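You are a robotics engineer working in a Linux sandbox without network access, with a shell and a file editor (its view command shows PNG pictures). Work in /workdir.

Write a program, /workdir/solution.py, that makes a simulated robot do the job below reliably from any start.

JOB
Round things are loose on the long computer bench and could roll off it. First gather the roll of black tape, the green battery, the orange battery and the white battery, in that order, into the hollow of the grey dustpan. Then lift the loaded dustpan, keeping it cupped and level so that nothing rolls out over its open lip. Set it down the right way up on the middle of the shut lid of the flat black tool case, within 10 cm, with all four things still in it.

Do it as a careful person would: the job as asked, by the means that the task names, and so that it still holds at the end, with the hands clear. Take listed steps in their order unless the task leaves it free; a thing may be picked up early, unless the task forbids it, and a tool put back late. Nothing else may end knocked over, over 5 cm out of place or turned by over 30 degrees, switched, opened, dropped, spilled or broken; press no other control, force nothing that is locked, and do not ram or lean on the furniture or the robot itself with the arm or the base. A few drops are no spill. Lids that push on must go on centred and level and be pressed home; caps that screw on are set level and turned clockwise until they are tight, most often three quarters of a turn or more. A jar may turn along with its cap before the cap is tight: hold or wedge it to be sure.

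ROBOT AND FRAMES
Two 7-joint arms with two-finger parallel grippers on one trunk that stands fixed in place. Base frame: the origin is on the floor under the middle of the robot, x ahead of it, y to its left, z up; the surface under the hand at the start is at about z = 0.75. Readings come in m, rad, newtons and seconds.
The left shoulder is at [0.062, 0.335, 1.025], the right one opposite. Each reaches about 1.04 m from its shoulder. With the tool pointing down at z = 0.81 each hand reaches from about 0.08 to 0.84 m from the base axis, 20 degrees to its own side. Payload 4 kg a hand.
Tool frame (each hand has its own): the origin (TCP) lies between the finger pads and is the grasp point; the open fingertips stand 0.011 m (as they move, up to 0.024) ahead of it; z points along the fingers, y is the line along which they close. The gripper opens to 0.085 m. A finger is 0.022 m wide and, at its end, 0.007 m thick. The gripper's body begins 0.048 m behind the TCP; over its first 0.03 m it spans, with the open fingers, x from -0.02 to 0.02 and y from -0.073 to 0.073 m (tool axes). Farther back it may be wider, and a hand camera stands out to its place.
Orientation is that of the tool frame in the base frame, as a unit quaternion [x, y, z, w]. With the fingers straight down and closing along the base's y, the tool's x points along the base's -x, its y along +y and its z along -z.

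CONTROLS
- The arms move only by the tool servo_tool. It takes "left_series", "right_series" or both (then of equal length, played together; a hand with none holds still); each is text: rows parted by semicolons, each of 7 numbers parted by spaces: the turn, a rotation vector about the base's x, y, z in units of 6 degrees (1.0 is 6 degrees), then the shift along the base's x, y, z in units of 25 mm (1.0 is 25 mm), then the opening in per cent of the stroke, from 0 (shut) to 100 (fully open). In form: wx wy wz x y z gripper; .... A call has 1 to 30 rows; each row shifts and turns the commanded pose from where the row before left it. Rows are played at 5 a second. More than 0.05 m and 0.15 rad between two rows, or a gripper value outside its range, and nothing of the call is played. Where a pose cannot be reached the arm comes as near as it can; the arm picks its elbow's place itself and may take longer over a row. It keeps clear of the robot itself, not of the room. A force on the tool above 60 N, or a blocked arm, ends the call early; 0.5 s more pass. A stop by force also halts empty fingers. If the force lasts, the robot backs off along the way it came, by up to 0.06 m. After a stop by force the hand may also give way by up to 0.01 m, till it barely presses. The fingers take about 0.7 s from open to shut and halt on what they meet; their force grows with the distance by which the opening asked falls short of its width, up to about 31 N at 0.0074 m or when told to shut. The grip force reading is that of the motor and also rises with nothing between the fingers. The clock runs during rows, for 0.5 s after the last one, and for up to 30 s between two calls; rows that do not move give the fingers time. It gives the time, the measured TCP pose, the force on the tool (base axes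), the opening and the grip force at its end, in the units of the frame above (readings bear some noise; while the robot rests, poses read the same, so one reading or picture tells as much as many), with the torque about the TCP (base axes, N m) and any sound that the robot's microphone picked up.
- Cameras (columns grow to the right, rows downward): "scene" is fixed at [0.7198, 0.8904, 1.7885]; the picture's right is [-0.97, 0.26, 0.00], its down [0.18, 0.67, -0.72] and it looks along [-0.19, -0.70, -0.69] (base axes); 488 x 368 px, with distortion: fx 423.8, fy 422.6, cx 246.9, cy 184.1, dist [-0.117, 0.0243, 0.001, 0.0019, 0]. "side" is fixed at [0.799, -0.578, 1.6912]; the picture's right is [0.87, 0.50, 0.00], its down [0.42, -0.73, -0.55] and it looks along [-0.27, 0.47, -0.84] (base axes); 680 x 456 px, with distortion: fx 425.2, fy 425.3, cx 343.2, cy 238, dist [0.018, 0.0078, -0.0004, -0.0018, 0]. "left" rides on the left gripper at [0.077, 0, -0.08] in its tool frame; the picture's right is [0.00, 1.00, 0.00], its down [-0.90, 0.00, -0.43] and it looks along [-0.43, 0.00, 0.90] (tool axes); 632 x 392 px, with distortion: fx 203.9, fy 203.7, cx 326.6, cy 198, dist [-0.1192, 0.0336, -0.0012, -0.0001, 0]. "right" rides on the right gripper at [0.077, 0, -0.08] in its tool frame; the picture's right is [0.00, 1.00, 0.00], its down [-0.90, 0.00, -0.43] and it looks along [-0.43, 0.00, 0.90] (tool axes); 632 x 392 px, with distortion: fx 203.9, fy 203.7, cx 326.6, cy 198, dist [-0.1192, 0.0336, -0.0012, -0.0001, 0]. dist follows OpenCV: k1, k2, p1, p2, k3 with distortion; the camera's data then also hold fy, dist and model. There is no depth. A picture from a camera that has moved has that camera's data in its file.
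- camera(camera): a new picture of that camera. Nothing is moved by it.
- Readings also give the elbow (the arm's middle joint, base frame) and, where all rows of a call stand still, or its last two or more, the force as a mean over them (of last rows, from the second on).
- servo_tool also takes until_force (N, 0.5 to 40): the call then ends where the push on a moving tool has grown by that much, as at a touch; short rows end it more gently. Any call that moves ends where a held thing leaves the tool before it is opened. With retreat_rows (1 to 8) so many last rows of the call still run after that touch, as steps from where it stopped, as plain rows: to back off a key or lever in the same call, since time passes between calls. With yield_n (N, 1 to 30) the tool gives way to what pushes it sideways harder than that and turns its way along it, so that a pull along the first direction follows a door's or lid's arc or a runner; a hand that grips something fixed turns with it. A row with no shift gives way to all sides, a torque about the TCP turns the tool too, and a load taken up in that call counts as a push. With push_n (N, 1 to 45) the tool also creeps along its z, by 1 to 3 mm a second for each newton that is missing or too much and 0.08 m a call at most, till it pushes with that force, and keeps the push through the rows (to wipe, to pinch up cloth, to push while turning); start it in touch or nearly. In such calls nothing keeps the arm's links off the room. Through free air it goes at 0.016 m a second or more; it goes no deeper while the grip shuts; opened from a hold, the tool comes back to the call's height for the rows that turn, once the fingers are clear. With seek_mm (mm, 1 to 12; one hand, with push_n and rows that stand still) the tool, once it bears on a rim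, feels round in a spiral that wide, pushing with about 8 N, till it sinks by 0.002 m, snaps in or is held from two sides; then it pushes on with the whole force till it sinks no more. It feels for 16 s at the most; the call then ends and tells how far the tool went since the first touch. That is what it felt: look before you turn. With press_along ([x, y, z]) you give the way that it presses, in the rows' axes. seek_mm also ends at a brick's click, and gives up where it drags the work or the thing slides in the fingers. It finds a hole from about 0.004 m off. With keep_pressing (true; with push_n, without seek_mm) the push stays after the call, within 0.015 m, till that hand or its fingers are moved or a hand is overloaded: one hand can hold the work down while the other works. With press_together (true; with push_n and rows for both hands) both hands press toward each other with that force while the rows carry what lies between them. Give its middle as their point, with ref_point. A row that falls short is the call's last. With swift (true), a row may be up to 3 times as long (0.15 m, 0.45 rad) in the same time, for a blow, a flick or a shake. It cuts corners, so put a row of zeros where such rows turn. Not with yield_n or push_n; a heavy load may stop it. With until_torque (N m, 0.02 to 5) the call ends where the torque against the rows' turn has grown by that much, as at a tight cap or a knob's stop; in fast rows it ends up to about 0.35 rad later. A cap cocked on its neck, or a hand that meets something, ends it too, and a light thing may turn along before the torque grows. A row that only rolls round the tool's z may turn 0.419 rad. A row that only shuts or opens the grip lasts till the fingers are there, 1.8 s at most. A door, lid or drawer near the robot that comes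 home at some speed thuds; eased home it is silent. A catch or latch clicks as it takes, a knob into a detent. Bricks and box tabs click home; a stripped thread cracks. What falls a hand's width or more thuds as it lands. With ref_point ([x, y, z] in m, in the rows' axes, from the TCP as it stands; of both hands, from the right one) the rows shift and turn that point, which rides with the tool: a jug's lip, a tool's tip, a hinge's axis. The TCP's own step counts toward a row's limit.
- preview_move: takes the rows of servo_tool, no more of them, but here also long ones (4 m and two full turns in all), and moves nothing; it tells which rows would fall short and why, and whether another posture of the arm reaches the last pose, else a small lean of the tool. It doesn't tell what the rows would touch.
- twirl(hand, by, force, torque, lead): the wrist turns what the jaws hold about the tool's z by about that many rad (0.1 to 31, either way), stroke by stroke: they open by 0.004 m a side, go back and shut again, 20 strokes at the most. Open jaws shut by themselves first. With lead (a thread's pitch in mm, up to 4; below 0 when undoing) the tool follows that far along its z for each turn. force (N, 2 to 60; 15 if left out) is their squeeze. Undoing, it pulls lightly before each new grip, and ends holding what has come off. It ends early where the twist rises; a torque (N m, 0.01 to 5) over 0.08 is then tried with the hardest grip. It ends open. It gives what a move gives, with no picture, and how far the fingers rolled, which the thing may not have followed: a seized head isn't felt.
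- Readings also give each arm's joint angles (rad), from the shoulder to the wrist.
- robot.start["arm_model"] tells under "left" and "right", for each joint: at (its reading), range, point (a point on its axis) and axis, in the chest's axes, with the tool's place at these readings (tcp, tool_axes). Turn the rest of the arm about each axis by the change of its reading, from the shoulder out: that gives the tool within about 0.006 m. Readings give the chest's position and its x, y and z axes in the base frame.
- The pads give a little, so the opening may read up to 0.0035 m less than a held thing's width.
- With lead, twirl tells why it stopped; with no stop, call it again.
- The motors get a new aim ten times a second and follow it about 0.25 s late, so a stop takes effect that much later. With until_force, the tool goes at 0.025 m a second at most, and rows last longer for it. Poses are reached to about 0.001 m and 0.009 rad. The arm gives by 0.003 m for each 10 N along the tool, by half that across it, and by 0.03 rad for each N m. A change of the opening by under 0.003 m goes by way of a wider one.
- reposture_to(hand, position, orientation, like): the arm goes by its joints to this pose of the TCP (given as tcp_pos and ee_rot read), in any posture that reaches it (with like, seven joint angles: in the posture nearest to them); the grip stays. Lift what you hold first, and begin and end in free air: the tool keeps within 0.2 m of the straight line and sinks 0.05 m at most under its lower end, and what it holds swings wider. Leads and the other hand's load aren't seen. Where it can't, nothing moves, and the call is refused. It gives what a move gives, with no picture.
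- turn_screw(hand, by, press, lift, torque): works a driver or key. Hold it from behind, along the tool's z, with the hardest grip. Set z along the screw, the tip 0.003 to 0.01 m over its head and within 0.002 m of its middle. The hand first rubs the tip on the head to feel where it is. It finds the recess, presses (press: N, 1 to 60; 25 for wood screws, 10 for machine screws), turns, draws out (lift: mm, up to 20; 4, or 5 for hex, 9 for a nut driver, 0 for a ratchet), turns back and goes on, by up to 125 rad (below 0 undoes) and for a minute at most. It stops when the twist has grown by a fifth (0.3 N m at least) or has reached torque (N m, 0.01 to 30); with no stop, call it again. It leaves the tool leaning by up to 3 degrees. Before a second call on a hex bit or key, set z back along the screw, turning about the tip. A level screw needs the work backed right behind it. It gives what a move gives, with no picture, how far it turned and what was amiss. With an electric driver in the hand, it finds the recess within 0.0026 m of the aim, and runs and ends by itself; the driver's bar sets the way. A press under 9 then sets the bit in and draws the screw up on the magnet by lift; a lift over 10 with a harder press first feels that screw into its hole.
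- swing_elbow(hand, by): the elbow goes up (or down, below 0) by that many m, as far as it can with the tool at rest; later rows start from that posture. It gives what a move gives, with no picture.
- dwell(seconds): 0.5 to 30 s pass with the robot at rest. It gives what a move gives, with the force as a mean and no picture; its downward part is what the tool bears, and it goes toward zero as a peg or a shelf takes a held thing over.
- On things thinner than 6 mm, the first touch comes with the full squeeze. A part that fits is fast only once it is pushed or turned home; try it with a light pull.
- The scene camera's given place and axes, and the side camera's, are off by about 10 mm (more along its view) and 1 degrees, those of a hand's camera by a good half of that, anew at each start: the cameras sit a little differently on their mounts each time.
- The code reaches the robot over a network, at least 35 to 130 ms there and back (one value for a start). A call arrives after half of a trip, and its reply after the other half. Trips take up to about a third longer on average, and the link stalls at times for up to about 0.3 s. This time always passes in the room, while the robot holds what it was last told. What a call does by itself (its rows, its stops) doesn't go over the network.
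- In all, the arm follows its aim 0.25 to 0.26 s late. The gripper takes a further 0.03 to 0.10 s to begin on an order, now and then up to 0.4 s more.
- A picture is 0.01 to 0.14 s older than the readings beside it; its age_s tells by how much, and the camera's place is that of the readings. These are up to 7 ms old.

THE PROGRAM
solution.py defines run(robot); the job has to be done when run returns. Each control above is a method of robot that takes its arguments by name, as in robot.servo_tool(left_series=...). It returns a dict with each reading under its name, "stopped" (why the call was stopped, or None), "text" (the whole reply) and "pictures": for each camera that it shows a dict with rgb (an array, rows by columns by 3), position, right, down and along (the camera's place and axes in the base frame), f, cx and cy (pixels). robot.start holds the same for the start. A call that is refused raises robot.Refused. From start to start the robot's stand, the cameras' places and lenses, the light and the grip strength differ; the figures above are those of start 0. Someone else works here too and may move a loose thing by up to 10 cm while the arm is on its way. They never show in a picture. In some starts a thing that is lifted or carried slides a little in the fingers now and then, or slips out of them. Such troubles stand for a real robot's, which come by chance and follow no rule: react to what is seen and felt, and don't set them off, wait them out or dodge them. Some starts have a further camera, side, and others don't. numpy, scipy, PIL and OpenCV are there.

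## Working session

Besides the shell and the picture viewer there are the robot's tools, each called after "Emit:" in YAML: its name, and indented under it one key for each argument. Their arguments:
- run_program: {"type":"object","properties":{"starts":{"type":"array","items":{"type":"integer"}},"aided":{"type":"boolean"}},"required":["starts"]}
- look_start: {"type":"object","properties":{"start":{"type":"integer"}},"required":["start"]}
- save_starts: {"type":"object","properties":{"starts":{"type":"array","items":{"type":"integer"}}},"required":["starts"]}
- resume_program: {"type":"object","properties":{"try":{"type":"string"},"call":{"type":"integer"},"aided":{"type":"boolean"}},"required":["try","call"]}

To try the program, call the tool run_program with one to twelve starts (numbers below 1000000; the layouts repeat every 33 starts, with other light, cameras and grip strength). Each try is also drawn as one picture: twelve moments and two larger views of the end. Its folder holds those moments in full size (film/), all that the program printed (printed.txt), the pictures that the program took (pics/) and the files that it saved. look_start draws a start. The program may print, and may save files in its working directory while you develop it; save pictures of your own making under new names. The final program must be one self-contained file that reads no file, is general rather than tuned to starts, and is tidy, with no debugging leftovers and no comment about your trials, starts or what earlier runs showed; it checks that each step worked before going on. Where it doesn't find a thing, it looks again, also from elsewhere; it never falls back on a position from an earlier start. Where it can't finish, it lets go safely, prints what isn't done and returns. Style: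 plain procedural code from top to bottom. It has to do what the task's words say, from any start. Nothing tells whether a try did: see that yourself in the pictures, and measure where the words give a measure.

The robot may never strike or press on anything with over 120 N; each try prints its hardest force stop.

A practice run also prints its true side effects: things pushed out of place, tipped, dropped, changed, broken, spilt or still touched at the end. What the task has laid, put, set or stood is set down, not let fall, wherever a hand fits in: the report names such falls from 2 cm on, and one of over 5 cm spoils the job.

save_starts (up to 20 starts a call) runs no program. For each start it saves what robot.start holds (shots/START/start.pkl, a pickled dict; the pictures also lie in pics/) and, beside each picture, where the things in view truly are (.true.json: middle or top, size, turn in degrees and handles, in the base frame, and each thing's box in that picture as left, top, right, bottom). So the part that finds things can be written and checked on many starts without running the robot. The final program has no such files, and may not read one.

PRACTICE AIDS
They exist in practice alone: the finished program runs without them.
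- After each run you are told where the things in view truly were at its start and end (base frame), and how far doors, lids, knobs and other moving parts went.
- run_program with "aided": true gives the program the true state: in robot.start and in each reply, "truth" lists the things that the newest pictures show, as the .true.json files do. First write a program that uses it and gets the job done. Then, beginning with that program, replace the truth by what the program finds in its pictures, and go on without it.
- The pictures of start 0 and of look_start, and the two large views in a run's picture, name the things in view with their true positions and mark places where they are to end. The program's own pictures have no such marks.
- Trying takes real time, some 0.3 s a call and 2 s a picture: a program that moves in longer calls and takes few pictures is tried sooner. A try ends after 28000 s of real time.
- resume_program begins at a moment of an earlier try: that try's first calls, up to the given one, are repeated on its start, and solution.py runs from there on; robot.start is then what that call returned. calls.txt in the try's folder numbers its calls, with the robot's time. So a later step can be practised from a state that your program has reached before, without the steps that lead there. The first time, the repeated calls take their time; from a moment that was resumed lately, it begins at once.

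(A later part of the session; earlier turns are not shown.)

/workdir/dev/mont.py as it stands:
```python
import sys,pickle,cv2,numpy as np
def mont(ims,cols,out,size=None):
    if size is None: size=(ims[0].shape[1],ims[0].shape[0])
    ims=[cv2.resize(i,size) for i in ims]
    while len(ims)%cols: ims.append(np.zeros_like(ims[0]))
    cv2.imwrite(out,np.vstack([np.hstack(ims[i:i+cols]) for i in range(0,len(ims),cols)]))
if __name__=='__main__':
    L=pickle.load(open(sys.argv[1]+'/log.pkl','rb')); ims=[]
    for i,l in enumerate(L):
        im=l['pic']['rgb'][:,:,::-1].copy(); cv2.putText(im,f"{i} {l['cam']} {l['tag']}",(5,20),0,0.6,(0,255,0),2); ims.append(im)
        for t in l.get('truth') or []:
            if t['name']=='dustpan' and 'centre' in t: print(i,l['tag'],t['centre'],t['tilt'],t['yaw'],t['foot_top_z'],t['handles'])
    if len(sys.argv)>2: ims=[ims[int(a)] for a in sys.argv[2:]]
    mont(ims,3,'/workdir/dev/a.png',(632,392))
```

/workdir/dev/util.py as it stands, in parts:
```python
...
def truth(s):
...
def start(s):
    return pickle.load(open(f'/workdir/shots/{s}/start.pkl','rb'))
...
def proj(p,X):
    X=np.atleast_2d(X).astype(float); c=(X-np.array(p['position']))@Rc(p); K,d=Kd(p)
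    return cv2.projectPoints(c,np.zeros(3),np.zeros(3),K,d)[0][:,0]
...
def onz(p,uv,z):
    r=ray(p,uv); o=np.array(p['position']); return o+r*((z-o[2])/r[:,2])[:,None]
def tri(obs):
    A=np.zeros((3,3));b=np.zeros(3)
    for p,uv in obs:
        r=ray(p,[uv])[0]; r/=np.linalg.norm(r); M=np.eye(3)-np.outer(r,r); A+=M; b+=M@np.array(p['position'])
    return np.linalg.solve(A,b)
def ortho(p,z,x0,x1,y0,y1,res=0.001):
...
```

View /workdir/dev/a.png

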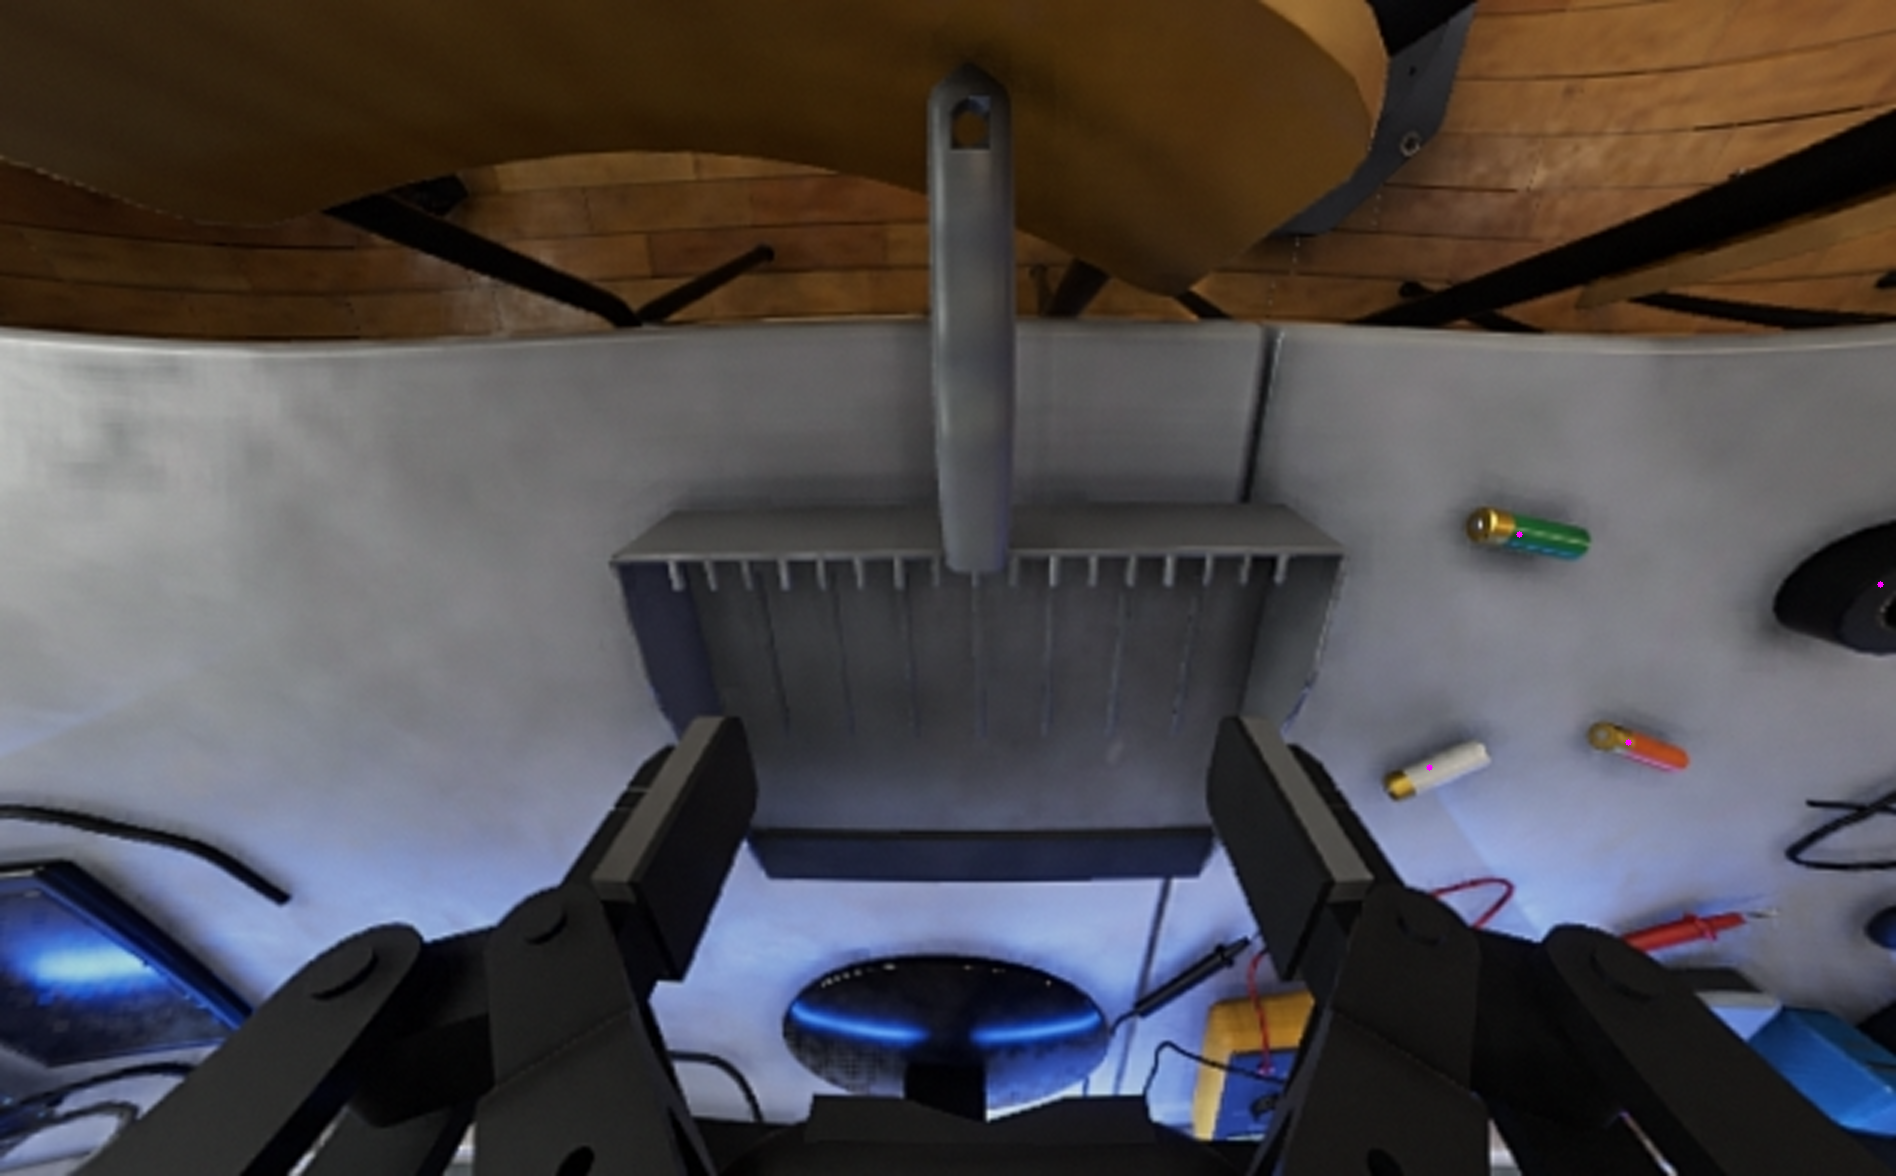

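View /workdir/dev/b.png

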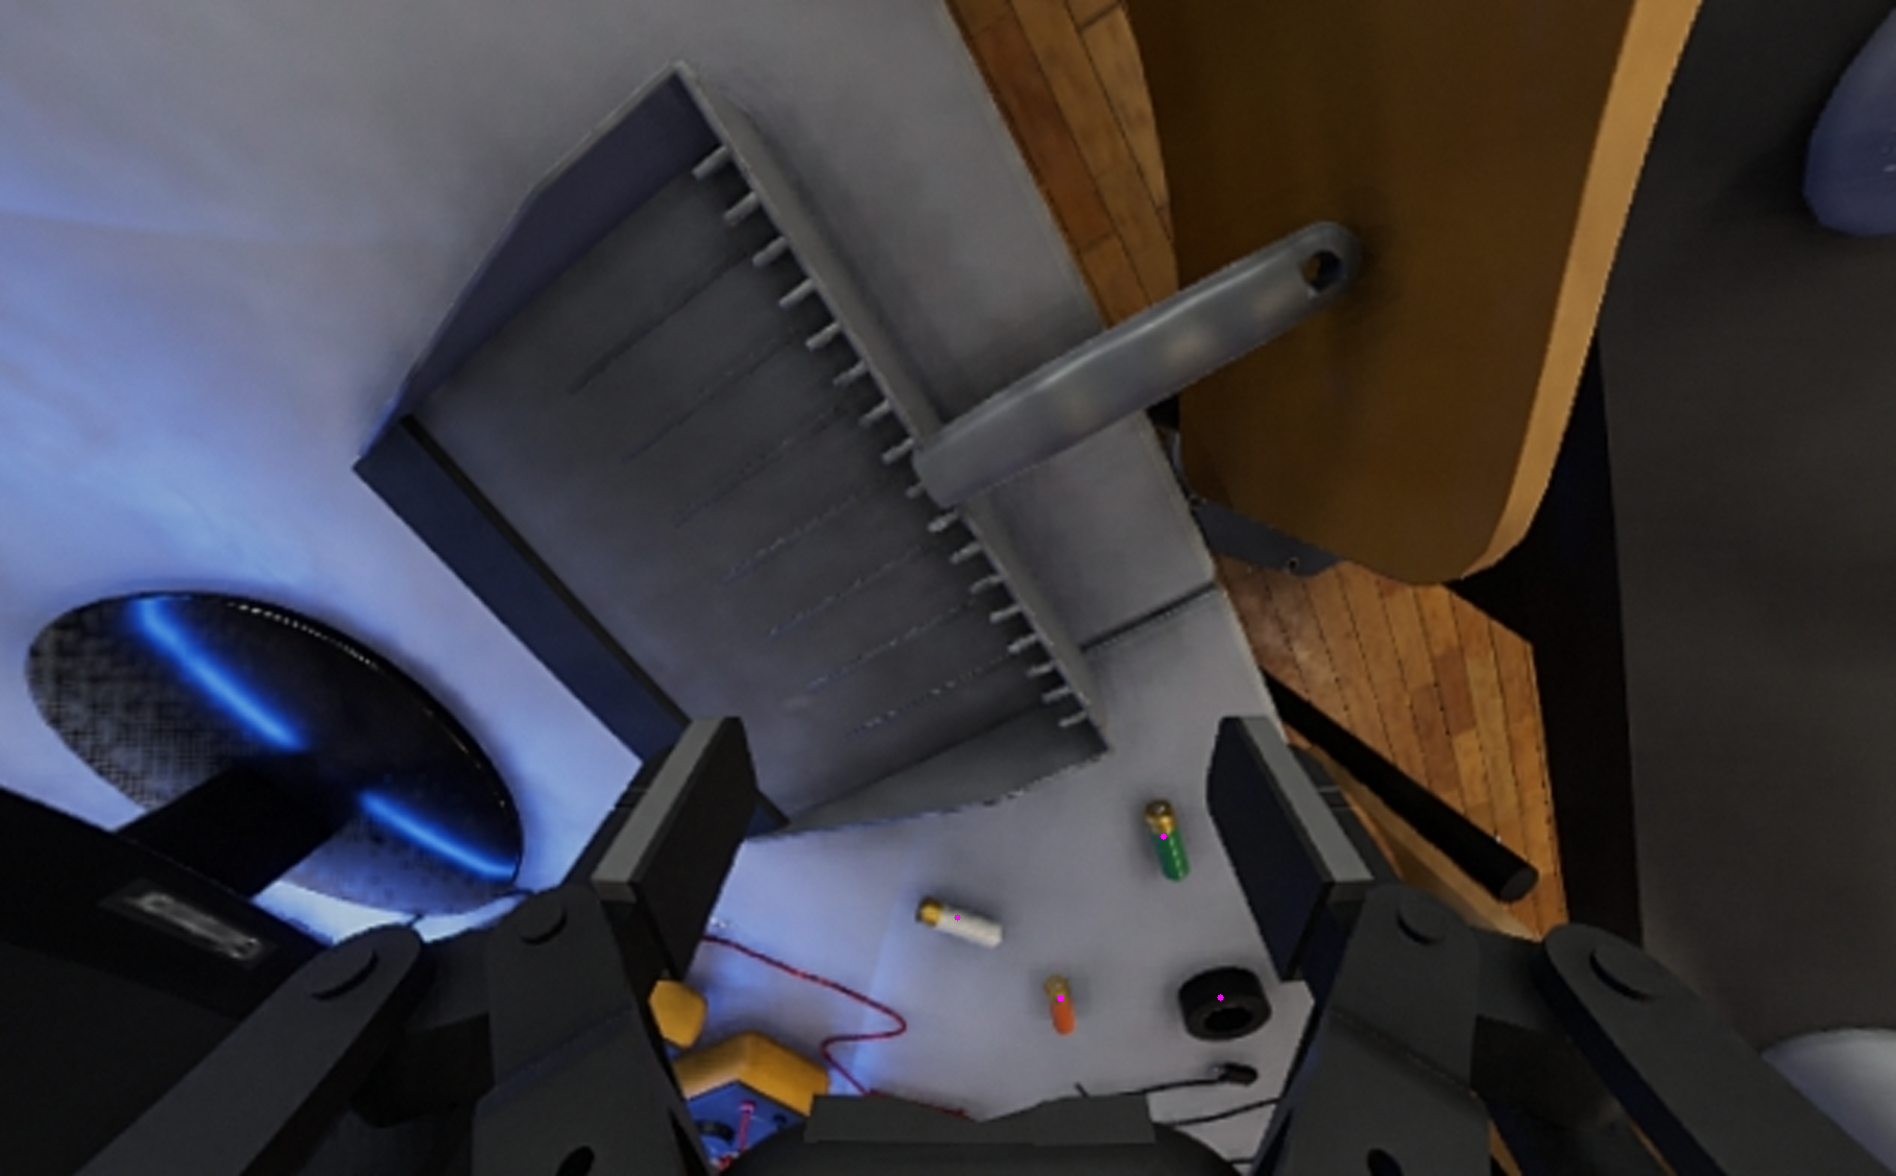

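```bash
cd /workdir; cat > /tmp/t.py <<'E'
import sys; sys.path.insert(0,'/workdir/dev')
from util import *
np.set_printoptions(precision=4,suppress=True,linewidth=200)
Q=pickle.load(open('/workdir/dev/Q.pkl','rb'))
f=lambda u:(np.array(u)+.5)/3-.5
A,B=Q[2],Q[3]
for n,a,b in [('wall top -y',(612,558),(682,60)),('wall top +y',(1343,548),(1110,750)),('lip front -y',(770,878),(355,467)),('lip in -y',(750,832),(403,420)),('hole',(970,124),(1323,270)),('handle end',(975,572),(928,480)),('kink',(655,690),(533,192)),('seam end',(1272,325),(1215,585)),('tooth',(677,588),(697,173)),('rib end',(790,735),(570,393)),('chair corner',(1388,60),(1500,560))]:
    X=tri([(A,f(a)),(B,f(b))]); print(n,X,(proj(A,X)-f(a)).round(1),(proj(B,X)-f(b)).round(1))
print(onz(A,[f((675,512)),f((1285,505)),f((770,878)),f((1200,876))],0.75))
print(onz(A,[f((750,832)),f((1213,828))],0.757))
# chair top edge: from the side views of several starts
ims=[]
for z in (0.80,0.83,0.86,0.89):
    o=[ortho(q,z,0.15,0.40,-0.7,0.3,0.001).astype(float) for q in (Q[0],start(0)['pictures']['side'],start(0)['pictures']['left'])]
    ims.append(np.dstack([a[:,:,0] for a in o]).astype(np.uint8))
cv2.imwrite('dev/a.png',np.vstack(ims))
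E
python3 /tmp/t.py
```

```text
wall top -y [ 0.3953 -0.5104  0.8051] [[-0.3 -0.2]] [[0.  0.6]]
wall top +y [ 0.3975 -0.2684  0.7965] [[0.4 0.6]] [[ 0.1 -0.6]]
lip front -y [ 0.6046 -0.5085  0.7596] [[-0.2 -0.3]] [[-0.1  0.4]]
lip in -y [ 0.5593 -0.5063  0.7695] [[0.4 0.6]] [[ 0.3 -1. ]]
hole [ 0.2838 -0.3925  0.8137] [[-0.3 -0.4]] [[-0.2  0.4]]
handle end [ 0.4001 -0.3932  0.8063] [[-0.8 -0.8]] [[-0.2  1.2]]
kink [ 0.4486 -0.5116  0.8019] [[-0.9 -0.6]] [[0.2 1.7]]
seam end [ 0.3304 -0.2825  0.7443] [[0.7 0.9]] [[ 0.3 -0.9]]
tooth [ 0.4076 -0.4915  0.8027] [[0.1 0.1]] [[ 0.  -0.2]]
rib end [ 0.5045 -0.4801  0.7591] [[0.1 0.1]] [[ 0.1 -0.2]]
chair corner [ 0.2821 -0.3198  0.8537] [[-1.1 -1.3]] [[-0.5  1.1]]
[[ 0.3984 -0.5149  0.75  ]
 [ 0.397  -0.2683  0.75  ]
 [ 0.6176 -0.5135  0.75  ]
 [ 0.617  -0.2669  0.75  ]]
[[ 0.572  -0.5137  0.757 ]
 [ 0.57   -0.2705  0.757 ]]
```

View /workdir/dev/a.png

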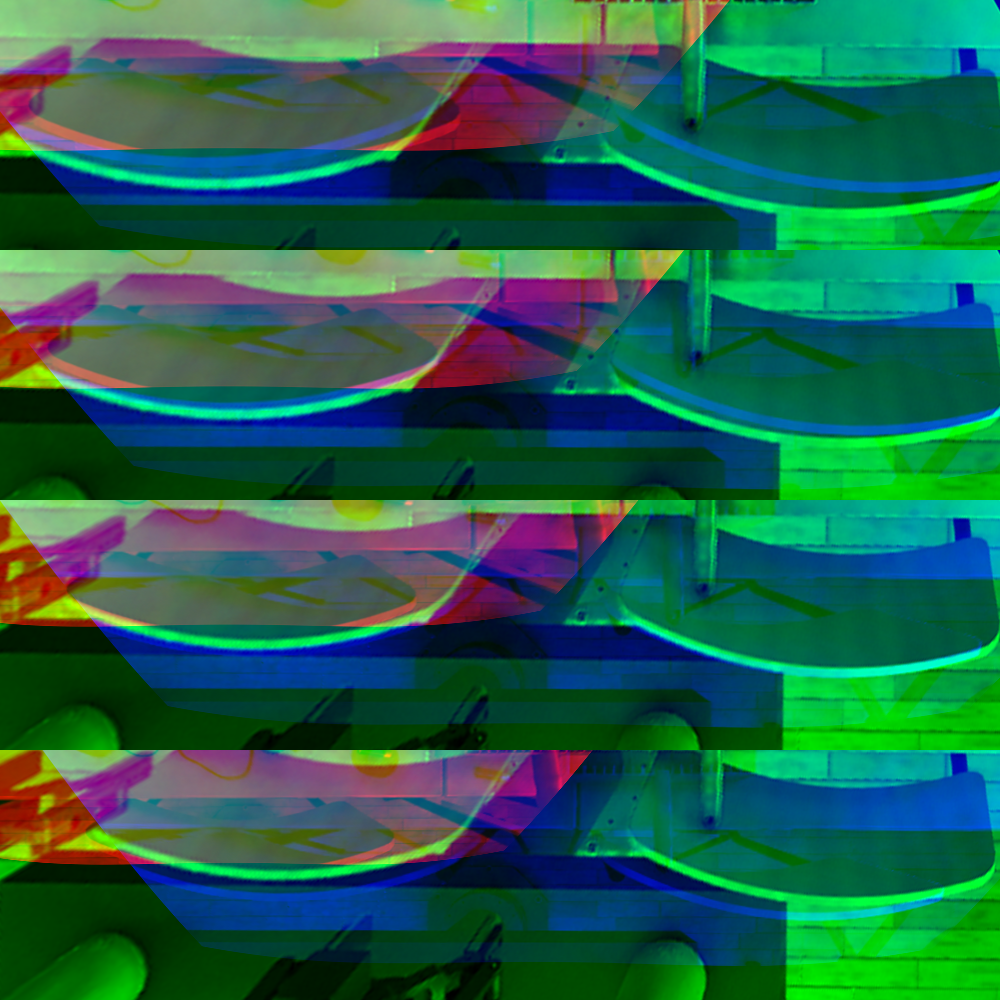

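```bash
cd /workdir; cat > dev/lib1.py <<'E'
import numpy as np, cv2, pickle
from scipy.spatial.transform import Rotation as Rot
np.set_printoptions(precision=4,suppress=True,linewidth=200)
DOWN=Rot.from_quat([0,1,0,0])
class S: pass
def orient(q): return Rot.from_rotvec([q[4],q[5],0],degrees=True)*Rot.from_euler('z',q[3],degrees=True)*DOWN
def measured(h,near):
    R=Rot.from_quat(S.last[h+'_ee_rot']); z=R.apply([0,0,1]); ax=np.cross([0,0,-1],z); n=np.linalg.norm(ax)
    lean=ax/n*np.arctan2(n,-z[2]) if n>1e-9 else np.zeros(3)
    yaw=np.degrees((Rot.from_rotvec(lean).inv()*R*DOWN.inv()).as_rotvec()[2])
    return np.r_[S.last[h+'_tcp_pos'],near+(yaw-near+180)%360-180,np.degrees(lean[:2])]
def init(robot):
    S.robot=robot; S.last=robot.start; S.grip={h:100*min(1,robot.start[h+'_grip_width']/0.085) for h in('left','right')}; S.log=[]
    S.aim={'left':measured('left',90),'right':measured('right',-90)}; S.truth={}; keep(robot.start)
def keep(r):
    for t in r.get('truth') or []:
        S.truth[t['name']+('_top' if 'top' in t else '')]=t
def text(rows): return '; '.join(' '.join('%.4f'%v for v in r) for r in rows)
def go(goals,speed=0.25,turn=0.7,tag='',**kw):
    goals={h:np.r_[g,np.zeros(6-len(g))] for h,g in goals.items()}
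    T=max(max(np.linalg.norm((g-S.aim[h])[:3])/speed,np.radians(np.linalg.norm((g-S.aim[h])[3:]))/turn) for h,g in goals.items())
    n=int(max(1,np.ceil(T*7.5))); t=np.linspace(0,1,n+1); s=t*t*(3-2*t); rows={}
    for h,g in goals.items():
        Q=S.aim[h]+np.outer(s,g-S.aim[h])
        rows[h]=[list((orient(b)*orient(a).inv()).as_rotvec(degrees=True)/6)+list((b-a)[:3]/0.025)+[S.grip[h]] for a,b in zip(Q,Q[1:])]
    for i in range(0,n,30):
        S.last=r=S.robot.servo_tool(**{h+'_series':text(rows[h][i:i+30]) for h in rows},**kw)
        if r['stopped']: print('   STOPPED',r['stopped']); break
    extra=[l for l in r['text'].split('\n') if not l.startswith(('left','right','chest','clock'))]
    if extra and not r['stopped']: print('   TEXT',extra)
    for h,g in goals.items():
        m=measured(h,g[3]); e=m-g
        S.aim[h]=m if r['stopped'] or np.linalg.norm(e[:3])>0.006 else g
        print(f"{r['clock']:.1f} {tag} {h[0]}",g.round(3),'e',(e*[1e3,1e3,1e3,1,1,1]).round(1),'F',r[h+'_force'],'M',r[h+'_moment'],'w',r[h+'_grip_width'])
    return r
def grip(h,w,n=1):
    S.grip[h]=100*min(1,w/0.085)
    S.last=r=S.robot.servo_tool(**{h+'_series':text([[0]*6+[S.grip[h]]]*n)}); print('   grip',r[h+'_grip_width'],r[h+'_grasp_force'],r[h+'_force'],r[h+'_moment'],r['stopped']); return r
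def snap(c,tag=''):
    r=S.robot.camera(camera=c); p=r['pictures'][c]; keep(r)
    S.log.append(dict(tag=tag,cam=c,pic=p,state={k:v for k,v in S.last.items() if k not in('pictures','arm_model')},truth=r.get('truth')))
    pickle.dump(S.log,open('log.pkl','wb'))
    return p
def dwell(h,t=1.0):
    S.last=r=S.robot.dwell(seconds=t); print('   dwell',r[h+'_force'],r[h+'_moment'],r[h+'_grip_width'],r[h+'_grasp_force']); return r
def show(*names):
    for n in names:
        t=S.truth[n]; print('   T',n,t['centre'],t.get('yaw'),t.get('tilt'))
E
cat > dev/e2.py <<'E'
NAMES=['insulating tape','green cell','orange cell','white cell']
def run(robot):
    init(robot); R='right'; L='left'
    for l,r in [([0.52,0.36,1.06,0,0,0],[0.48,-0.22,1.04,0,0,0]),([0.55,0.38,1.06,50,12,-8],[0.47,-0.15,1.03,-50,-12,-8]),([0.55,0.36,1.06,110,-10,-12],[0.47,-0.15,1.03,-110,12,-5]),([0.60,0.38,1.06,180,0,-20],[0.48,-0.2,1.04,-180,0,-10])]:
        go({L:l,R:r},tag='survey'); snap(L,'survey'); snap(R,'survey')
    go({L:[0.45,0.45,1.1,180]})
    for n,dy in zip(NAMES,(-0.015,-0.075,0.075,0.045)):
        for attempt in range(3):
            c=np.array(S.truth[n]['centre'])
            yaw=-90 if n==NAMES[0] else (S.truth[n]['yaw']+90)%180-180
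            w=0.085 if n==NAMES[0] else 0.045
            S.grip[R]=100*w/0.085
            go({R:[*c[:2],0.90,yaw]},tag='over '+n); snap(R,'over '+n); show(n)
            c=np.array(S.truth[n]['centre'])
            yaw=-90 if n==NAMES[0] else (S.truth[n]['yaw']+90)%180-180
            go({R:[*c[:2],0.81,yaw]}); snap(R,'low '+n)
            if np.linalg.norm(c-S.truth[n]['centre'])>0.005: print('MOVED'); show(n); continue
            z=0.773 if n==NAMES[0] else 0.776
            go({R:[*c[:2],z,yaw]},until_force=6); grip(R,0)
            r=go({R:[*c[:2],0.845,yaw]},speed=0.1,tag='lift'); snap(R,'held '+n); show(n,'dustpan')
            p=np.array(S.truth['dustpan']['centre'])[:2]+[0.015,dy]
            if not r['stopped']: r=go({R:[*p,0.845,-180]},speed=0.15,tag='carry'); snap(R,'above '+n); show(n)
            if r['stopped'] or r['right_grip_width']<0.005: print('LOST'); grip(R,0.085); snap(R,'lost'); show(n); continue
            go({R:[*p,z+0.02,-180]},speed=0.1)
            go({R:[*p,z+0.003,-180]},until_force=3,speed=0.02,tag='set')
            grip(R,S.last['right_grip_width']+0.011)
            go({R:[*p,0.90,-180]},speed=0.1); grip(R,0.085); snap(R,'placed '+n); show(n)
            break
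    p=np.array(S.truth['dustpan']['centre'])
    go({R:[p[0]+0.03,p[1],0.98,-180]}); snap(R,'full')
    go({R:[0.42,-0.70,1.08,-180]},tag='park')
    g=np.array([p[0]-0.442+0.384,p[1],0.793])
    roll=-20
    go({L:[0.43,g[1]+0.05,0.95,180,roll]},tag='to pan'); snap(L,'pan'); print(S.last['left_joint angles'],S.last['left_elbow'])
    back=-orient([0,0,0,180,roll,0]).apply([0,0,1])
    grip(L,0.05)
    go({L:[*(g+0.07*back),180,roll]}); snap(L,'pre')
    go({L:[*g,180,roll]},until_force=5); snap(L,'at'); dwell(L); grip(L,0); dwell(L); snap(L,'gripped'); show('dustpan')
    go({L:[*(g+[0,0,0.03]),180,roll]},speed=0.04); dwell(L); snap(L,'lifted'); show('dustpan',*NAMES)
    go({L:[*(g+[0.06,0,0.04]),180,roll]},speed=0.08)
    lid=np.array(S.truth['tool case lid']['centre']); e=np.array([lid[0]-0.005-0.11,lid[1]-0.005,g[2]+0.081])
    go({L:[g[0]+0.06,e[1]-0.3,g[2]+0.06,180,roll]},speed=0.12); snap(L,'carry'); show('dustpan',*NAMES)
    go({L:[g[0]+0.06,e[1],e[2]+0.025,180,roll]},speed=0.12); snap(L,'carry'); show('dustpan')
    go({L:[e[0],e[1],e[2]+0.025,180,roll]},speed=0.12); snap(L,'overlid'); show('dustpan',*NAMES); dwell(L)
    go({L:[e[0],e[1],e[2]-0.01,180,roll]},speed=0.02,until_force=4); dwell(L); snap(L,'down'); show('dustpan')
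    grip(L,0.05)
    go({L:[*(S.aim[L][:3]+0.12*back),180,roll]},speed=0.1); grip(L,0.085); snap(L,'end'); show('dustpan',*NAMES)
E
cat dev/lib1.py dev/e2.py > solution.py
```

```text
(no output)
```

Emit:
run_program:
  starts: [0]
  aided: true

```text
start 0: the program ran to its end; ended at 157 s after 109 calls; force stops 0; side effects: none; picture: runs/003_start0/film.png
truly, at the start (base frame, m): insulating tape middle [0.43, 0.0, 0.759], turned -90.0 degrees; dustpan top [0.48, -0.39, 0.755], turned 0.0 degrees; green cell middle [0.406, -0.165, 0.757], turned -10.0 degrees; orange cell middle [0.521, -0.054, 0.757], turned -20.0 degrees; white cell middle [0.533, -0.162, 0.757], turned 30.0 degrees; dustpan middle [0.442, -0.391, 0.782], turned 0.0 degrees; tool case lid middle [0.792, 0.315, 0.811], turned to -0.0 degrees (shut 0.0, open 100.0); cable plug middle [0.456, 0.108, 0.754], turned -55.0 degrees; thin data cable middle [0.531, 0.178, 0.752]; strap buckle middle [0.642, 0.188, 0.757], turned -66.0 degrees; red meter probe middle [0.679, 0.044, 0.757], turned 125.0 degrees; red test lead middle [0.678, -0.127, 0.757]; mouse middle [0.482, 0.401, 0.768], turned -78.0 degrees; power bank middle [0.786, 0.094, 0.762], turned -85.0 degrees; monitor middle [0.781, -0.402, 0.942], turned -95.0 degrees; blue card reader middle [0.78, 0.178, 0.77], turned -87.0 degrees
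truly, at the end (base frame, m): insulating tape middle [0.51, 0.302, 0.789], turned -176.0 degrees; dustpan top [0.563, 0.29, 0.789], turned -3.0 degrees; green cell middle [0.564, 0.178, 0.778], turned -95.0 degrees; orange cell middle [0.527, 0.348, 0.796], turned 61.0 degrees; white cell middle [0.51, 0.337, 0.792], turned -40.0 degrees; dustpan middle [0.521, 0.288, 0.808], turned -3.0 degrees; tool case lid middle [0.813, 0.312, 0.811], turned to -0.0 degrees (shut 0.0, open 100.0); mouse middle [0.482, 0.401, 0.768], turned -78.0 degrees; mouse cord middle [0.623, 0.439, 0.753]; thin data cable middle [0.531, 0.178, 0.752]; strap buckle middle [0.642, 0.188, 0.757], turned -66.0 degrees; cable plug middle [0.456, 0.108, 0.754], turned -55.0 degrees; black tool case middle [0.8, 0.312, 0.771], turned -90.0 degrees; blue card reader middle [0.78, 0.178, 0.77], turned -87.0 degrees
truly, parts that move: tool case lid turns from 0 (shut) to 100 (open) degrees: -0 at the start, -0 to -0 on the way, -0 at the end; far yellow multimeter dial dial turns from 0 (shut) to 120 (open) degrees: 0 at the start, 0 to 0 on the way, 0 at the end; near yellow multimeter dial dial turns from 0 (shut) to 120 (open) degrees: 0 at the start, 0 to 0 on the way, 0 at the end
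  dwell [0.0, -2.1, 1.7] [0.41, 0.06, 0.04] 0.0232 30.4
   T dustpan [0.442, -0.396, 0.811] 0.0 14
   T insulating tape [0.457, -0.339, 0.777] -179.0 14
   T green cell [0.459, -0.374, 0.784] 92.0 90
   T orange cell [0.459, -0.292, 0.763] -87.0 91
   T white cell [0.458, -0.306, 0.766] 94.0 91
133.7  l [  0.444  -0.391   0.833 180.    -20.      0.   ] e [-3.6  1.4  0.5 -0.2  0.3 -0.1] F [-0.1, 0.3, -1.0] M [0.22, 0.16, -0.01] w 0.022
139.5  l [  0.444   0.01    0.853 180.    -20.      0.   ] e [-2.5 -0.2  0.1  0.1  0.1 -0.3] F [0.1, 1.0, -2.8] M [-0.06, 0.3, 0.02] w 0.0216
   T dustpan [0.503, 0.004, 0.838] 0.0 20
   T insulating tape [0.515, 0.057, 0.799] -179.0 20
   T green cell [0.519, 0.024, 0.809] 88.0 88
   T orange cell [0.518, 0.103, 0.78] -90.0 90
   T white cell [0.517, 0.09, 0.785] 90.0 90
144.0  l [  0.444   0.31    0.899 180.    -20.      0.   ] e [-4.2  0.8  1.3  0.1  0.1 -0.3] F [0.0, -0.2, -3.5] M [-0.04, 0.34, 0.02] w 0.022
   T dustpan [0.501, 0.305, 0.884] 0.0 20
   STOPPED stopped in row 9 (left hand): the arm was blocked; the commanded pose is now the measured one
146.4  l [  0.677   0.31    0.899 180.    -20.      0.   ] e [-191.5   -3.7   10.8   -0.2   -0.5   10.5] F [-2.5, 0.5, 0.6] M [0.24, 0.11, 0.2] w 0.022
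   T dustpan [0.538, 0.299, 0.885] -2.0 23
   T insulating tape [0.545, 0.352, 0.844] 180.0 23
   T green cell [0.551, 0.318, 0.853] 53.0 79
   T orange cell [0.546, 0.397, 0.824] -135.0 80
   T white cell [0.546, 0.384, 0.829] 45.0 80
   dwell [-2.4, 0.6, -1.3] [0.12, 0.11, 0.16] 0.022 30.2
   STOPPED stopped in row 6 (left hand): the force on the tool changed by as much as was asked; the commanded pose now lies on the row's line, as far along as the tool got
149.9  l [  0.677   0.31    0.864 180.    -20.      0.   ] e [-191.6   -4.2   45.9   -0.2   -0.5   10.5] F [-0.5, 0.1, -2.3] M [-0.01, 0.21, 0.03] w 0.022
   dwell [0.4, 0.4, -2.5] [0.03, 0.09, 0.05] 0.022 30.6
   T dustpan [0.537, 0.299, 0.885] -2.0 23
   grip 0.0499 0.1 [-3.6, 0.3, -0.5] [0.01, 0.04, 0.0] None
   TEXT ['stops so far: 1']
155.2  l [  0.485   0.347   1.023 180.    -20.      0.   ] e [ 0.1  0.6  0.1 -0.1 -0.3  0.3] F [-0.3, 0.7, 0.4] M [0.0, -0.03, -0.01] w 0.0499
   grip 0.0852 0.2 [0.0, 0.6, 0.6] [0.0, -0.03, 0.0] None
   T dustpan [0.521, 0.288, 0.808] -3.0 13
   T insulating tape [0.51, 0.302, 0.789] -176.0 13
   T green cell [0.564, 0.178, 0.778] -95.0 100
   T orange cell [0.527, 0.348, 0.796] 61.0 99
   T white cell [0.51, 0.337, 0.792] -40.0 99
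```

```bash
cd /workdir; ls runs; cat runs/003_start0/printed.txt | cut -c1-200 | sed 's/  */ /g'
```

```text
002_start0
003_start0
2.5 survey l [0.52 0.36 1.06 0. 0. 0. ] e [-0.5 -1. -0.5 0. 0. 0. ] F [-0.2, -0.9, -0.9] M [0.04, 0.0, 0.01] w 0.0854
2.5 survey r [ 0.48 -0.22 1.04 0. 0. 0. ] e [ 0.3 -0.3 -0.5 0. 0. 0. ] F [-0.4, -0.3, -0.1] M [0.02, 0.01, -0.03] w 0.0852
5.3 survey l [ 0.55 0.38 1.06 50. 12. -8. ] e [ 0.6 -0.2 0.8 0.1 0. -0.1] F [1.0, 0.5, -0.3] M [-0.01, 0.02, 0.03] w 0.0854
5.3 survey r [ 0.47 -0.15 1.03 -50. -12. -8. ] e [ 0.8 0.6 -0.7 0. -0.1 -0. ] F [-0.2, -0.4, 1.3] M [0.0, 0.0, -0.02] w 0.0852
8.7 survey l [ 0.55 0.36 1.06 110. -10. -12. ] e [-0.7 -0.6 -0.5 0.1 -0. 0.1] F [-0.5, 0.1, 0.0] M [0.02, 0.03, 0.0] w 0.0854
8.7 survey r [ 0.47 -0.15 1.03 -110. 12. -5. ] e [-0.1 -0.3 -0.4 -0.2 -0. -0.1] F [0.4, 0.2, 0.3] M [0.03, -0.02, 0.02] w 0.0852
12.2 survey l [ 0.6 0.38 1.06 180. 0. -20. ] e [ 0.4 -0.5 0. -0.1 -0. 0.1] F [-0.5, 0.6, 0.6] M [-0.01, -0.02, 0.02] w 0.0854
12.2 survey r [ 0.48 -0.2 1.04 -180. 0. -10. ] e [-0.7 -0.4 -0.6 -0.1 -0. 0. ] F [0.4, -0.5, 0.7] M [0.0, -0.01, 0.0] w 0.0852
14.3 l [ 0.45 0.45 1.1 180. 0. 0. ] e [-2.9 -0.2 1.2 -0.2 -0. -0.2] F [0.5, -0.7, 0.0] M [-0.01, -0.02, 0.01] w 0.0854
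18.3 over insulating tape r [ 0.43 0. 0.9 -90. 0. 0. ] e [-0.3 -0.5 -1.4 -0.2 -0.1 -0.2] F [0.4, 0.6, -0.5] M [-0.01, 0.01, 0.03] w 0.0852
 T insulating tape [0.43, 0.0, 0.759] -90.0 0
19.6 r [ 0.43 0. 0.81 -90. 0. 0. ] e [-1. 0.4 -1.5 0.2 -0.2 -0. ] F [-1.0, -0.2, 0.0] M [-0.01, 0.0, 0.03] w 0.0852
21.7 r [ 0.43 0. 0.773 -90. 0. 0. ] e [-0.8 -0.9 -0.4 0.2 -0.2 -0. ] F [-1.2, -0.5, -0.2] M [-0.05, 0.0, 0.0] w 0.0852
 grip 0.056 30.6 [0.4, -0.4, -0.8] [0.03, 0.0, -0.02] None
25.2 lift r [ 0.43 0. 0.845 -90. 0. 0. ] e [-1.4 0.5 -0.8 0.2 -0.1 -0.1] F [-0.4, 0.4, -0.7] M [-0.03, 0.02, 0.0] w 0.056
 T insulating tape [0.429, 0.001, 0.832] -90.0 0
 T dustpan [0.442, -0.391, 0.782] 0.0 0
30.1 carry r [ 0.457 -0.406 0.845 -180. 0. 0. ] e [ 0.8 0. -1.1 0.1 0.1 0.1] F [-0.3, 0.2, 0.1] M [0.01, 0.0, 0.03] w 0.056
 T insulating tape [0.458, -0.406, 0.831] 180.0 0
31.6 r [ 0.457 -0.406 0.793 -180. 0. 0. ] e [-0.5 -0.9 0.3 0.1 -0. 0.1] F [0.4, 0.6, -0.1] M [0.0, -0.01, 0.04] w 0.056
33.5 set r [ 0.457 -0.406 0.776 -180. 0. 0. ] e [-0.5 -0.2 0. 0.2 -0. 0.1] F [0.6, 0.8, 0.2] M [0.0, -0.02, 0.02] w 0.056
 grip 0.0668 0.0 [-0.1, 0.1, 1.2] [0.02, -0.01, 0.0] None
37.1 r [ 0.457 -0.406 0.9 -180. 0. 0. ] e [ 0.4 1.3 -0.3 0.2 0.1 0.1] F [0.0, 0.5, -0.4] M [0.01, -0.01, 0.01] w 0.0668
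 grip 0.0845 0.0 [-0.2, -0.2, 0.4] [0.02, -0.01, 0.0] None
 T insulating tape [0.457, -0.406, 0.763] 180.0 0
41.8 over green cell r [ 0.406 -0.165 0.9 -100. 0. 0. ] e [-1. 0.7 0.6 0.2 0.1 -0.2] F [0.3, 0.2, 0.6] M [0.0, 0.0, 0.02] w 0.045
 T green cell [0.406, -0.165, 0.757] -10.0 90
43.1 r [ 0.406 -0.165 0.81 -100. 0. 0. ] e [ 0.6 -0.8 0.4 0. 0.1 0.1] F [1.1, 0.2, -1.0] M [0.0, 0.02, -0.04] w 0.045
45.1 r [ 0.406 -0.165 0.776 -100. 0. 0. ] e [ 0.5 -0.9 -0.1 0. 0.1 0.1] F [-0.1, 0.4, -0.1] M [-0.02, 0.02, 0.03] w 0.045
 grip 0.0141 31.3 [-0.5, 0.8, -0.2] [0.03, -0.02, 0.02] None
48.1 lift r [ 0.406 -0.165 0.845 -100. 0. 0. ] e [-1.6 -0.5 0.4 0. 0.1 0.1] F [0.5, 0.3, -0.8] M [0.0, -0.02, -0.02] w 0.0138
 T green cell [0.405, -0.164, 0.826] -10.0 90
 T dustpan [0.442, -0.391, 0.782] 0.0 0
51.9 carry r [ 0.457 -0.466 0.845 -180. 0. 0. ] e [ 0. -0.9 -0.3 0. -0.2 0.1] F [-1.0, -0.8, 0.1] M [-0.02, 0.0, 0.01] w 0.0138
 T green cell [0.458, -0.467, 0.826] -90.0 90
53.4 r [ 0.457 -0.466 0.796 -180. 0. 0. ] e [-1.1 -0.9 1.5 0.1 -0.2 -0. ] F [0.4, 0.0, -0.5] M [0.0, 0.0, 0.03] w 0.0138
 STOPPED stopped in row 7 (right hand): the force on the tool changed by as much as was asked; the commanded pose now lies on the row's line, as far along as the tool got
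55.7 set r [ 0.457 -0.466 0.779 -180. 0. 0. ] e [ 0.7 -0.4 0.8 0. -0.2 0. ] F [-0.5, 0.4, 0.7] M [0.03, -0.03, -0.01] w 0.0138
 grip 0.0245 0.0 [-0.1, 0.1, -0.2] [0.01, -0.01, -0.02] None
59.2 r [ 0.457 -0.466 0.9 -180. 0. 0. ] e [-0.8 0.5 -0.4 0. 0.3 -0.2] F [-0.1, 1.1, -0.1] M [-0.01, 0.01, 0.03] w 0.0245
 grip 0.0852 0.1 [0.4, 0.0, 0.5] [-0.02, 0.01, -0.02] None
 T green cell [0.459, -0.466, 0.76] -90.0 90
64.1 over orange cell r [ 0.521 -0.054 0.9 -110. 0. 0. ] e [-2.2 1. -2.3 0. 0.2 0.5] F [-0.4, -0.5, -0.2] M [0.0, 0.03, -0.01] w 0.045
 T orange cell [0.521, -0.054, 0.757] -20.0 90
65.5 r [ 0.521 -0.054 0.81 -110. 0. 0. ] e [-1.2 2.1 -1.7 -0.1 0.1 0.1] F [0.2, -0.4, -0.3] M [0.01, 0.0, -0.01] w 0.045
67.6 r [ 0.521 -0.054 0.776 -110. 0. 0. ] e [-2.3 0.5 -0.9 -0.1 0.1 0.1] F [-0.2, -0.4, -0.1] M [0.0, -0.02, -0.01] w 0.045
 grip 0.0138 31.1 [-0.5, 0.0, 0.7] [0.0, 0.07, 0.0] None
70.5 lift r [ 0.521 -0.054 0.845 -110. 0. 0. ] e [-0.5 0. -1.4 -0.2 0. 0.2] F [0.7, 0.6, 0.4] M [-0.01, -0.02, 0.01] w 0.0138
 T orange cell [0.521, -0.053, 0.825] -20.0 90
 T dustpan [0.442, -0.391, 0.782] 0.0 0
74.0 carry r [ 0.457 -0.316 0.845 -180. 0. 0. ] e [-0.6 -0.5 -0.5 0.1 0.1 0. ] F [0.2, -0.1, 0.0] M [0.0, 0.04, -0.02] w 0.0138
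 T orange cell [0.457, -0.317, 0.826] -90.0 90
75.5 r [ 0.457 -0.316 0.796 -180. 0. 0. ] e [-2.4 -1.1 -1. 0.1 0.1 0. ] F [-0.4, 0.2, 0.3] M [-0.01, -0.02, 0.01] w 0.0138
 STOPPED stopped in row 7 (right hand): the force on the tool changed by as much as was asked; the commanded pose now lies on the row's line, as far along as the tool got
77.7 set r [ 0.457 -0.316 0.779 -180. 0. 0. ] e [-1. -0.6 0.2 0. 0.1 -0.1] F [1.0, -0.5, 1.4] M [-0.02, -0.04, -0.02] w 0.0138
 grip 0.0247 0.0 [0.4, -0.2, 1.3] [-0.01, -0.01, 0.02] None
81.2 r [ 0.457 -0.316 0.9 -180. 0. 0. ] e [ 1. 0.9 0.2 0. 0.1 -0.1] F [-0.1, -0.3, 0.4] M [-0.02, -0.01, 0.02] w 0.0247
 grip 0.0849 0.1 [-0.4, -0.7, 0.0] [0.03, -0.03, 0.02] None
 T orange cell [0.457, -0.317, 0.76] -90.0 90
87.9 over white cell r [ 0.533 -0.162 0.9 -60. 0. 0. ] e [-0.7 1.6 -1. 0.1 -0.4 0.1] F [-0.7, -0.3, 0.3] M [0.01, -0.03, 0.04] w 0.0454
 T white cell [0.533, -0.162, 0.757] 30.0 90
89.2 r [ 0.533 -0.162 0.81 -60. 0. 0. ] e [-0.3 3.7 -2.9 0.1 -0.4 0.1] F [-0.3, -0.7, -0.4] M [-0.01, -0.03, -0.04] w 0.0454
91.3 r [ 0.533 -0.162 0.776 -60. 0. 0. ] e [ 0. 2.6 -2.1 0.1 -0.4 0.1] F [-0.3, 0.4, -0.4] M [-0.01, 0.01, 0.0] w 0.0454
 grip 0.0136 30.4 [0.1, 0.8, 1.0] [0.01, -0.02, -0.03] None
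94.2 lift r [ 0.533 -0.162 0.845 -60. 0. 0. ] e [ 1.1 -0.7 0.8 0.1 -0.4 0.1] F [0.1, -0.1, -0.2] M [-0.03, -0.02, -0.01] w 0.0136
 T white cell [0.535, -0.164, 0.828] 30.0 90
 T dustpan [0.442, -0.391, 0.782] 0.0 0
99.5 carry r [ 0.457 -0.346 0.845 -180. 0. 0. ] e [-0.6 0.5 1.1 -0.2 0. 0.1] F [0.1, 0.0, -1.0] M [0.0, 0.03, 0.01] w 0.0136
 T white cell [0.455, -0.345, 0.829] -90.0 90
101.1 r [ 0.457 -0.346 0.796 -180. 0. 0. ] e [-1. 2.7 -1.4 -0.1 0. 0.1] F [0.0, 0.7, 1.0] M [0.0, 0.0, -0.02] w 0.0136
103.1 set r [ 0.457 -0.346 0.779 -180. 0. 0. ] e [-0.2 1.3 0.9 -0.2 0. 0.2] F [0.2, 0.4, 0.6] M [0.02, -0.04, -0.01] w 0.0136
 grip 0.0241 0.1 [0.2, 0.0, 0.3] [0.02, 0.02, 0.0] None
106.7 r [ 0.457 -0.346 0.9 -180. 0. 0. ] e [ 0.9 1.9 -0.1 -0.2 0. 0.1] F [0.7, 0.5, 0.5] M [-0.02, -0.01, -0.02] w 0.0241
 grip 0.0849 0.0 [-0.8, -0.8, -0.3] [0.01, -0.03, -0.02] None
 T white cell [0.455, -0.345, 0.76] -90.0 90
109.3 r [ 0.472 -0.391 0.98 -180. 0. 0. ] e [ 0.1 1.3 -3.1 -0.2 0. 0. ] F [-0.4, -0.3, 0.6] M [0.03, 0.01, 0.0] w 0.0849
112.0 park r [ 0.42 -0.7 1.08 -180. 0. 0. ] e [-1.5 -0.4 0.8 -0.2 0.1 0.1] F [0.7, 1.5, -0.4] M [0.01, -0.04, -0.04] w 0.0849
117.6 to pan l [ 0.43 -0.341 0.95 180. -20. 0. ] e [-2.7 0.1 1. 0. -0. -0.3] F [-0.3, 0.1, 0.0] M [-0.02, 0.0, 0.0] w 0.0854
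[0.969, 1.026, -0.106, 0.557, -0.094, 1.264, -0.995] [0.2696, 0.0381, 1.244]
 grip 0.0502 0.0 [0.3, 1.0, 0.0] [0.0, -0.01, 0.0] None
120.4 l [ 0.384 -0.367 0.859 180. -20. 0. ] e [-2.9 0.5 1.1 0. -0. -0.3] F [-0.5, 0.4, -0.3] M [-0.01, 0.0, 0.02] w 0.0502
123.9 l [ 0.384 -0.391 0.793 180. -20. 0. ] e [-3.7 -1.9 2. 0. -0. -0.2] F [0.5, 0.9, -0.3] M [0.01, -0.01, -0.02] w 0.0502
 dwell [-0.3, 0.1, 0.3] [-0.01, 0.01, 0.01] 0.0502 0.2
 grip 0.0273 31.1 [0.6, 1.0, 0.3] [0.1, 0.15, 0.09] None
 dwell [-0.4, 0.5, 0.7] [0.45, -0.16, 0.01] 0.0273 30.8
 T dustpan [0.441, -0.394, 0.782] -1.0 0
130.3 l [ 0.384 -0.391 0.823 180. -20. 0. ] e [-2.4 -0.3 2.3 0. 0.5 -0.3] F [0.0, 0.2, 0.2] M [0.43, 0.0, -0.01] w 0.0232
 dwell [0.0, -2.1, 1.7] [0.41, 0.06, 0.04] 0.0232 30.4
 T dustpan [0.442, -0.396, 0.811] 0.0 14
 T insulating tape [0.457, -0.339, 0.777] -179.0 14
 T green cell [0.459, -0.374, 0.784] 92.0 90
 T orange cell [0.459, -0.292, 0.763] -87.0 91
 T white cell [0.458, -0.306, 0.766] 94.0 91
133.7 l [ 0.444 -0.391 0.833 180. -20. 0. ] e [-3.6 1.4 0.5 -0.2 0.3 -0.1] F [-0.1, 0.3, -1.0] M [0.22, 0.16, -0.01] w 0.022
139.5 l [ 0.444 0.01 0.853 180. -20. 0. ] e [-2.5 -0.2 0.1 0.1 0.1 -0.3] F [0.1, 1.0, -2.8] M [-0.06, 0.3, 0.02] w 0.0216
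 T dustpan [0.503, 0.004, 0.838] 0.0 20
 T insulating tape [0.515, 0.057, 0.799] -179.0 20
 T green cell [0.519, 0.024, 0.809] 88.0 88
 T orange cell [0.518, 0.103, 0.78] -90.0 90
 T white cell [0.517, 0.09, 0.785] 90.0 90
144.0 l [ 0.444 0.31 0.899 180. -20. 0. ] e [-4.2 0.8 1.3 0.1 0.1 -0.3] F [0.0, -0.2, -3.5] M [-0.04, 0.34, 0.02] w 0.022
 T dustpan [0.501, 0.305, 0.884] 0.0 20
 STOPPED stopped in row 9 (left hand): the arm was blocked; the commanded pose is now the measured one
146.4 l [ 0.677 0.31 0.899 180. -20. 0. ] e [-191.5 -3.7 10.8 -0.2 -0.5 10.5] F [-2.5, 0.5, 0.6] M [0.24, 0.11, 0.2] w 0.022
 T dustpan [0.538, 0.299, 0.885] -2.0 23
 T insulating tape [0.545, 0.352, 0.844] 180.0 23
 T green cell [0.551, 0.318, 0.853] 53.0 79
 T orange cell [0.546, 0.397, 0.824] -135.0 80
 T white cell [0.546, 0.384, 0.829] 45.0 80
 dwell [-2.4, 0.6, -1.3] [0.12, 0.11, 0.16] 0.022 30.2
 STOPPED stopped in row 6 (left hand): the force on the tool changed by as much as was asked; the commanded pose now lies on the row's line, as far along as the tool got
149.9 l [ 0.677 0.31 0.864 180. -20. 0. ] e [-191.6 -4.2 45.9 -0.2 -0.5 10.5] F [-0.5, 0.1, -2.3] M [-0.01, 0.21, 0.03] w 0.022
 dwell [0.4, 0.4, -2.5] [0.03, 0.09, 0.05] 0.022 30.6
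 T dustpan [0.537, 0.299, 0.885] -2.0 23
 grip 0.0499 0.1 [-3.6, 0.3, -0.5] [0.01, 0.04, 0.0] None
 TEXT ['stops so far: 1']
155.2 l [ 0.485 0.347 1.023 180. -20. 0. ] e [ 0.1 0.6 0.1 -0.1 -0.3 0.3] F [-0.3, 0.7, 0.4] M [0.0, -0.03, -0.01] w 0.0499
 grip 0.0852 0.2 [0.0, 0.6, 0.6] [0.0, -0.03, 0.0] None
 T dustpan [0.521, 0.288, 0.808] -3.0 13
 T insulating tape [0.51, 0.302, 0.789] -176.0 13
 T green cell [0.564, 0.178, 0.778] -95.0 100
 T orange cell [0.527, 0.348, 0.796] 61.0 99
 T white cell [0.51, 0.337, 0.792] -40.0 99
```

```bash
cd /workdir; python3 dev/mont.py runs/003_start0 0 1 2 3 4 5 6 7 28 29 30 32 33 34 35 >/dev/null
```

```text
(no output)
```

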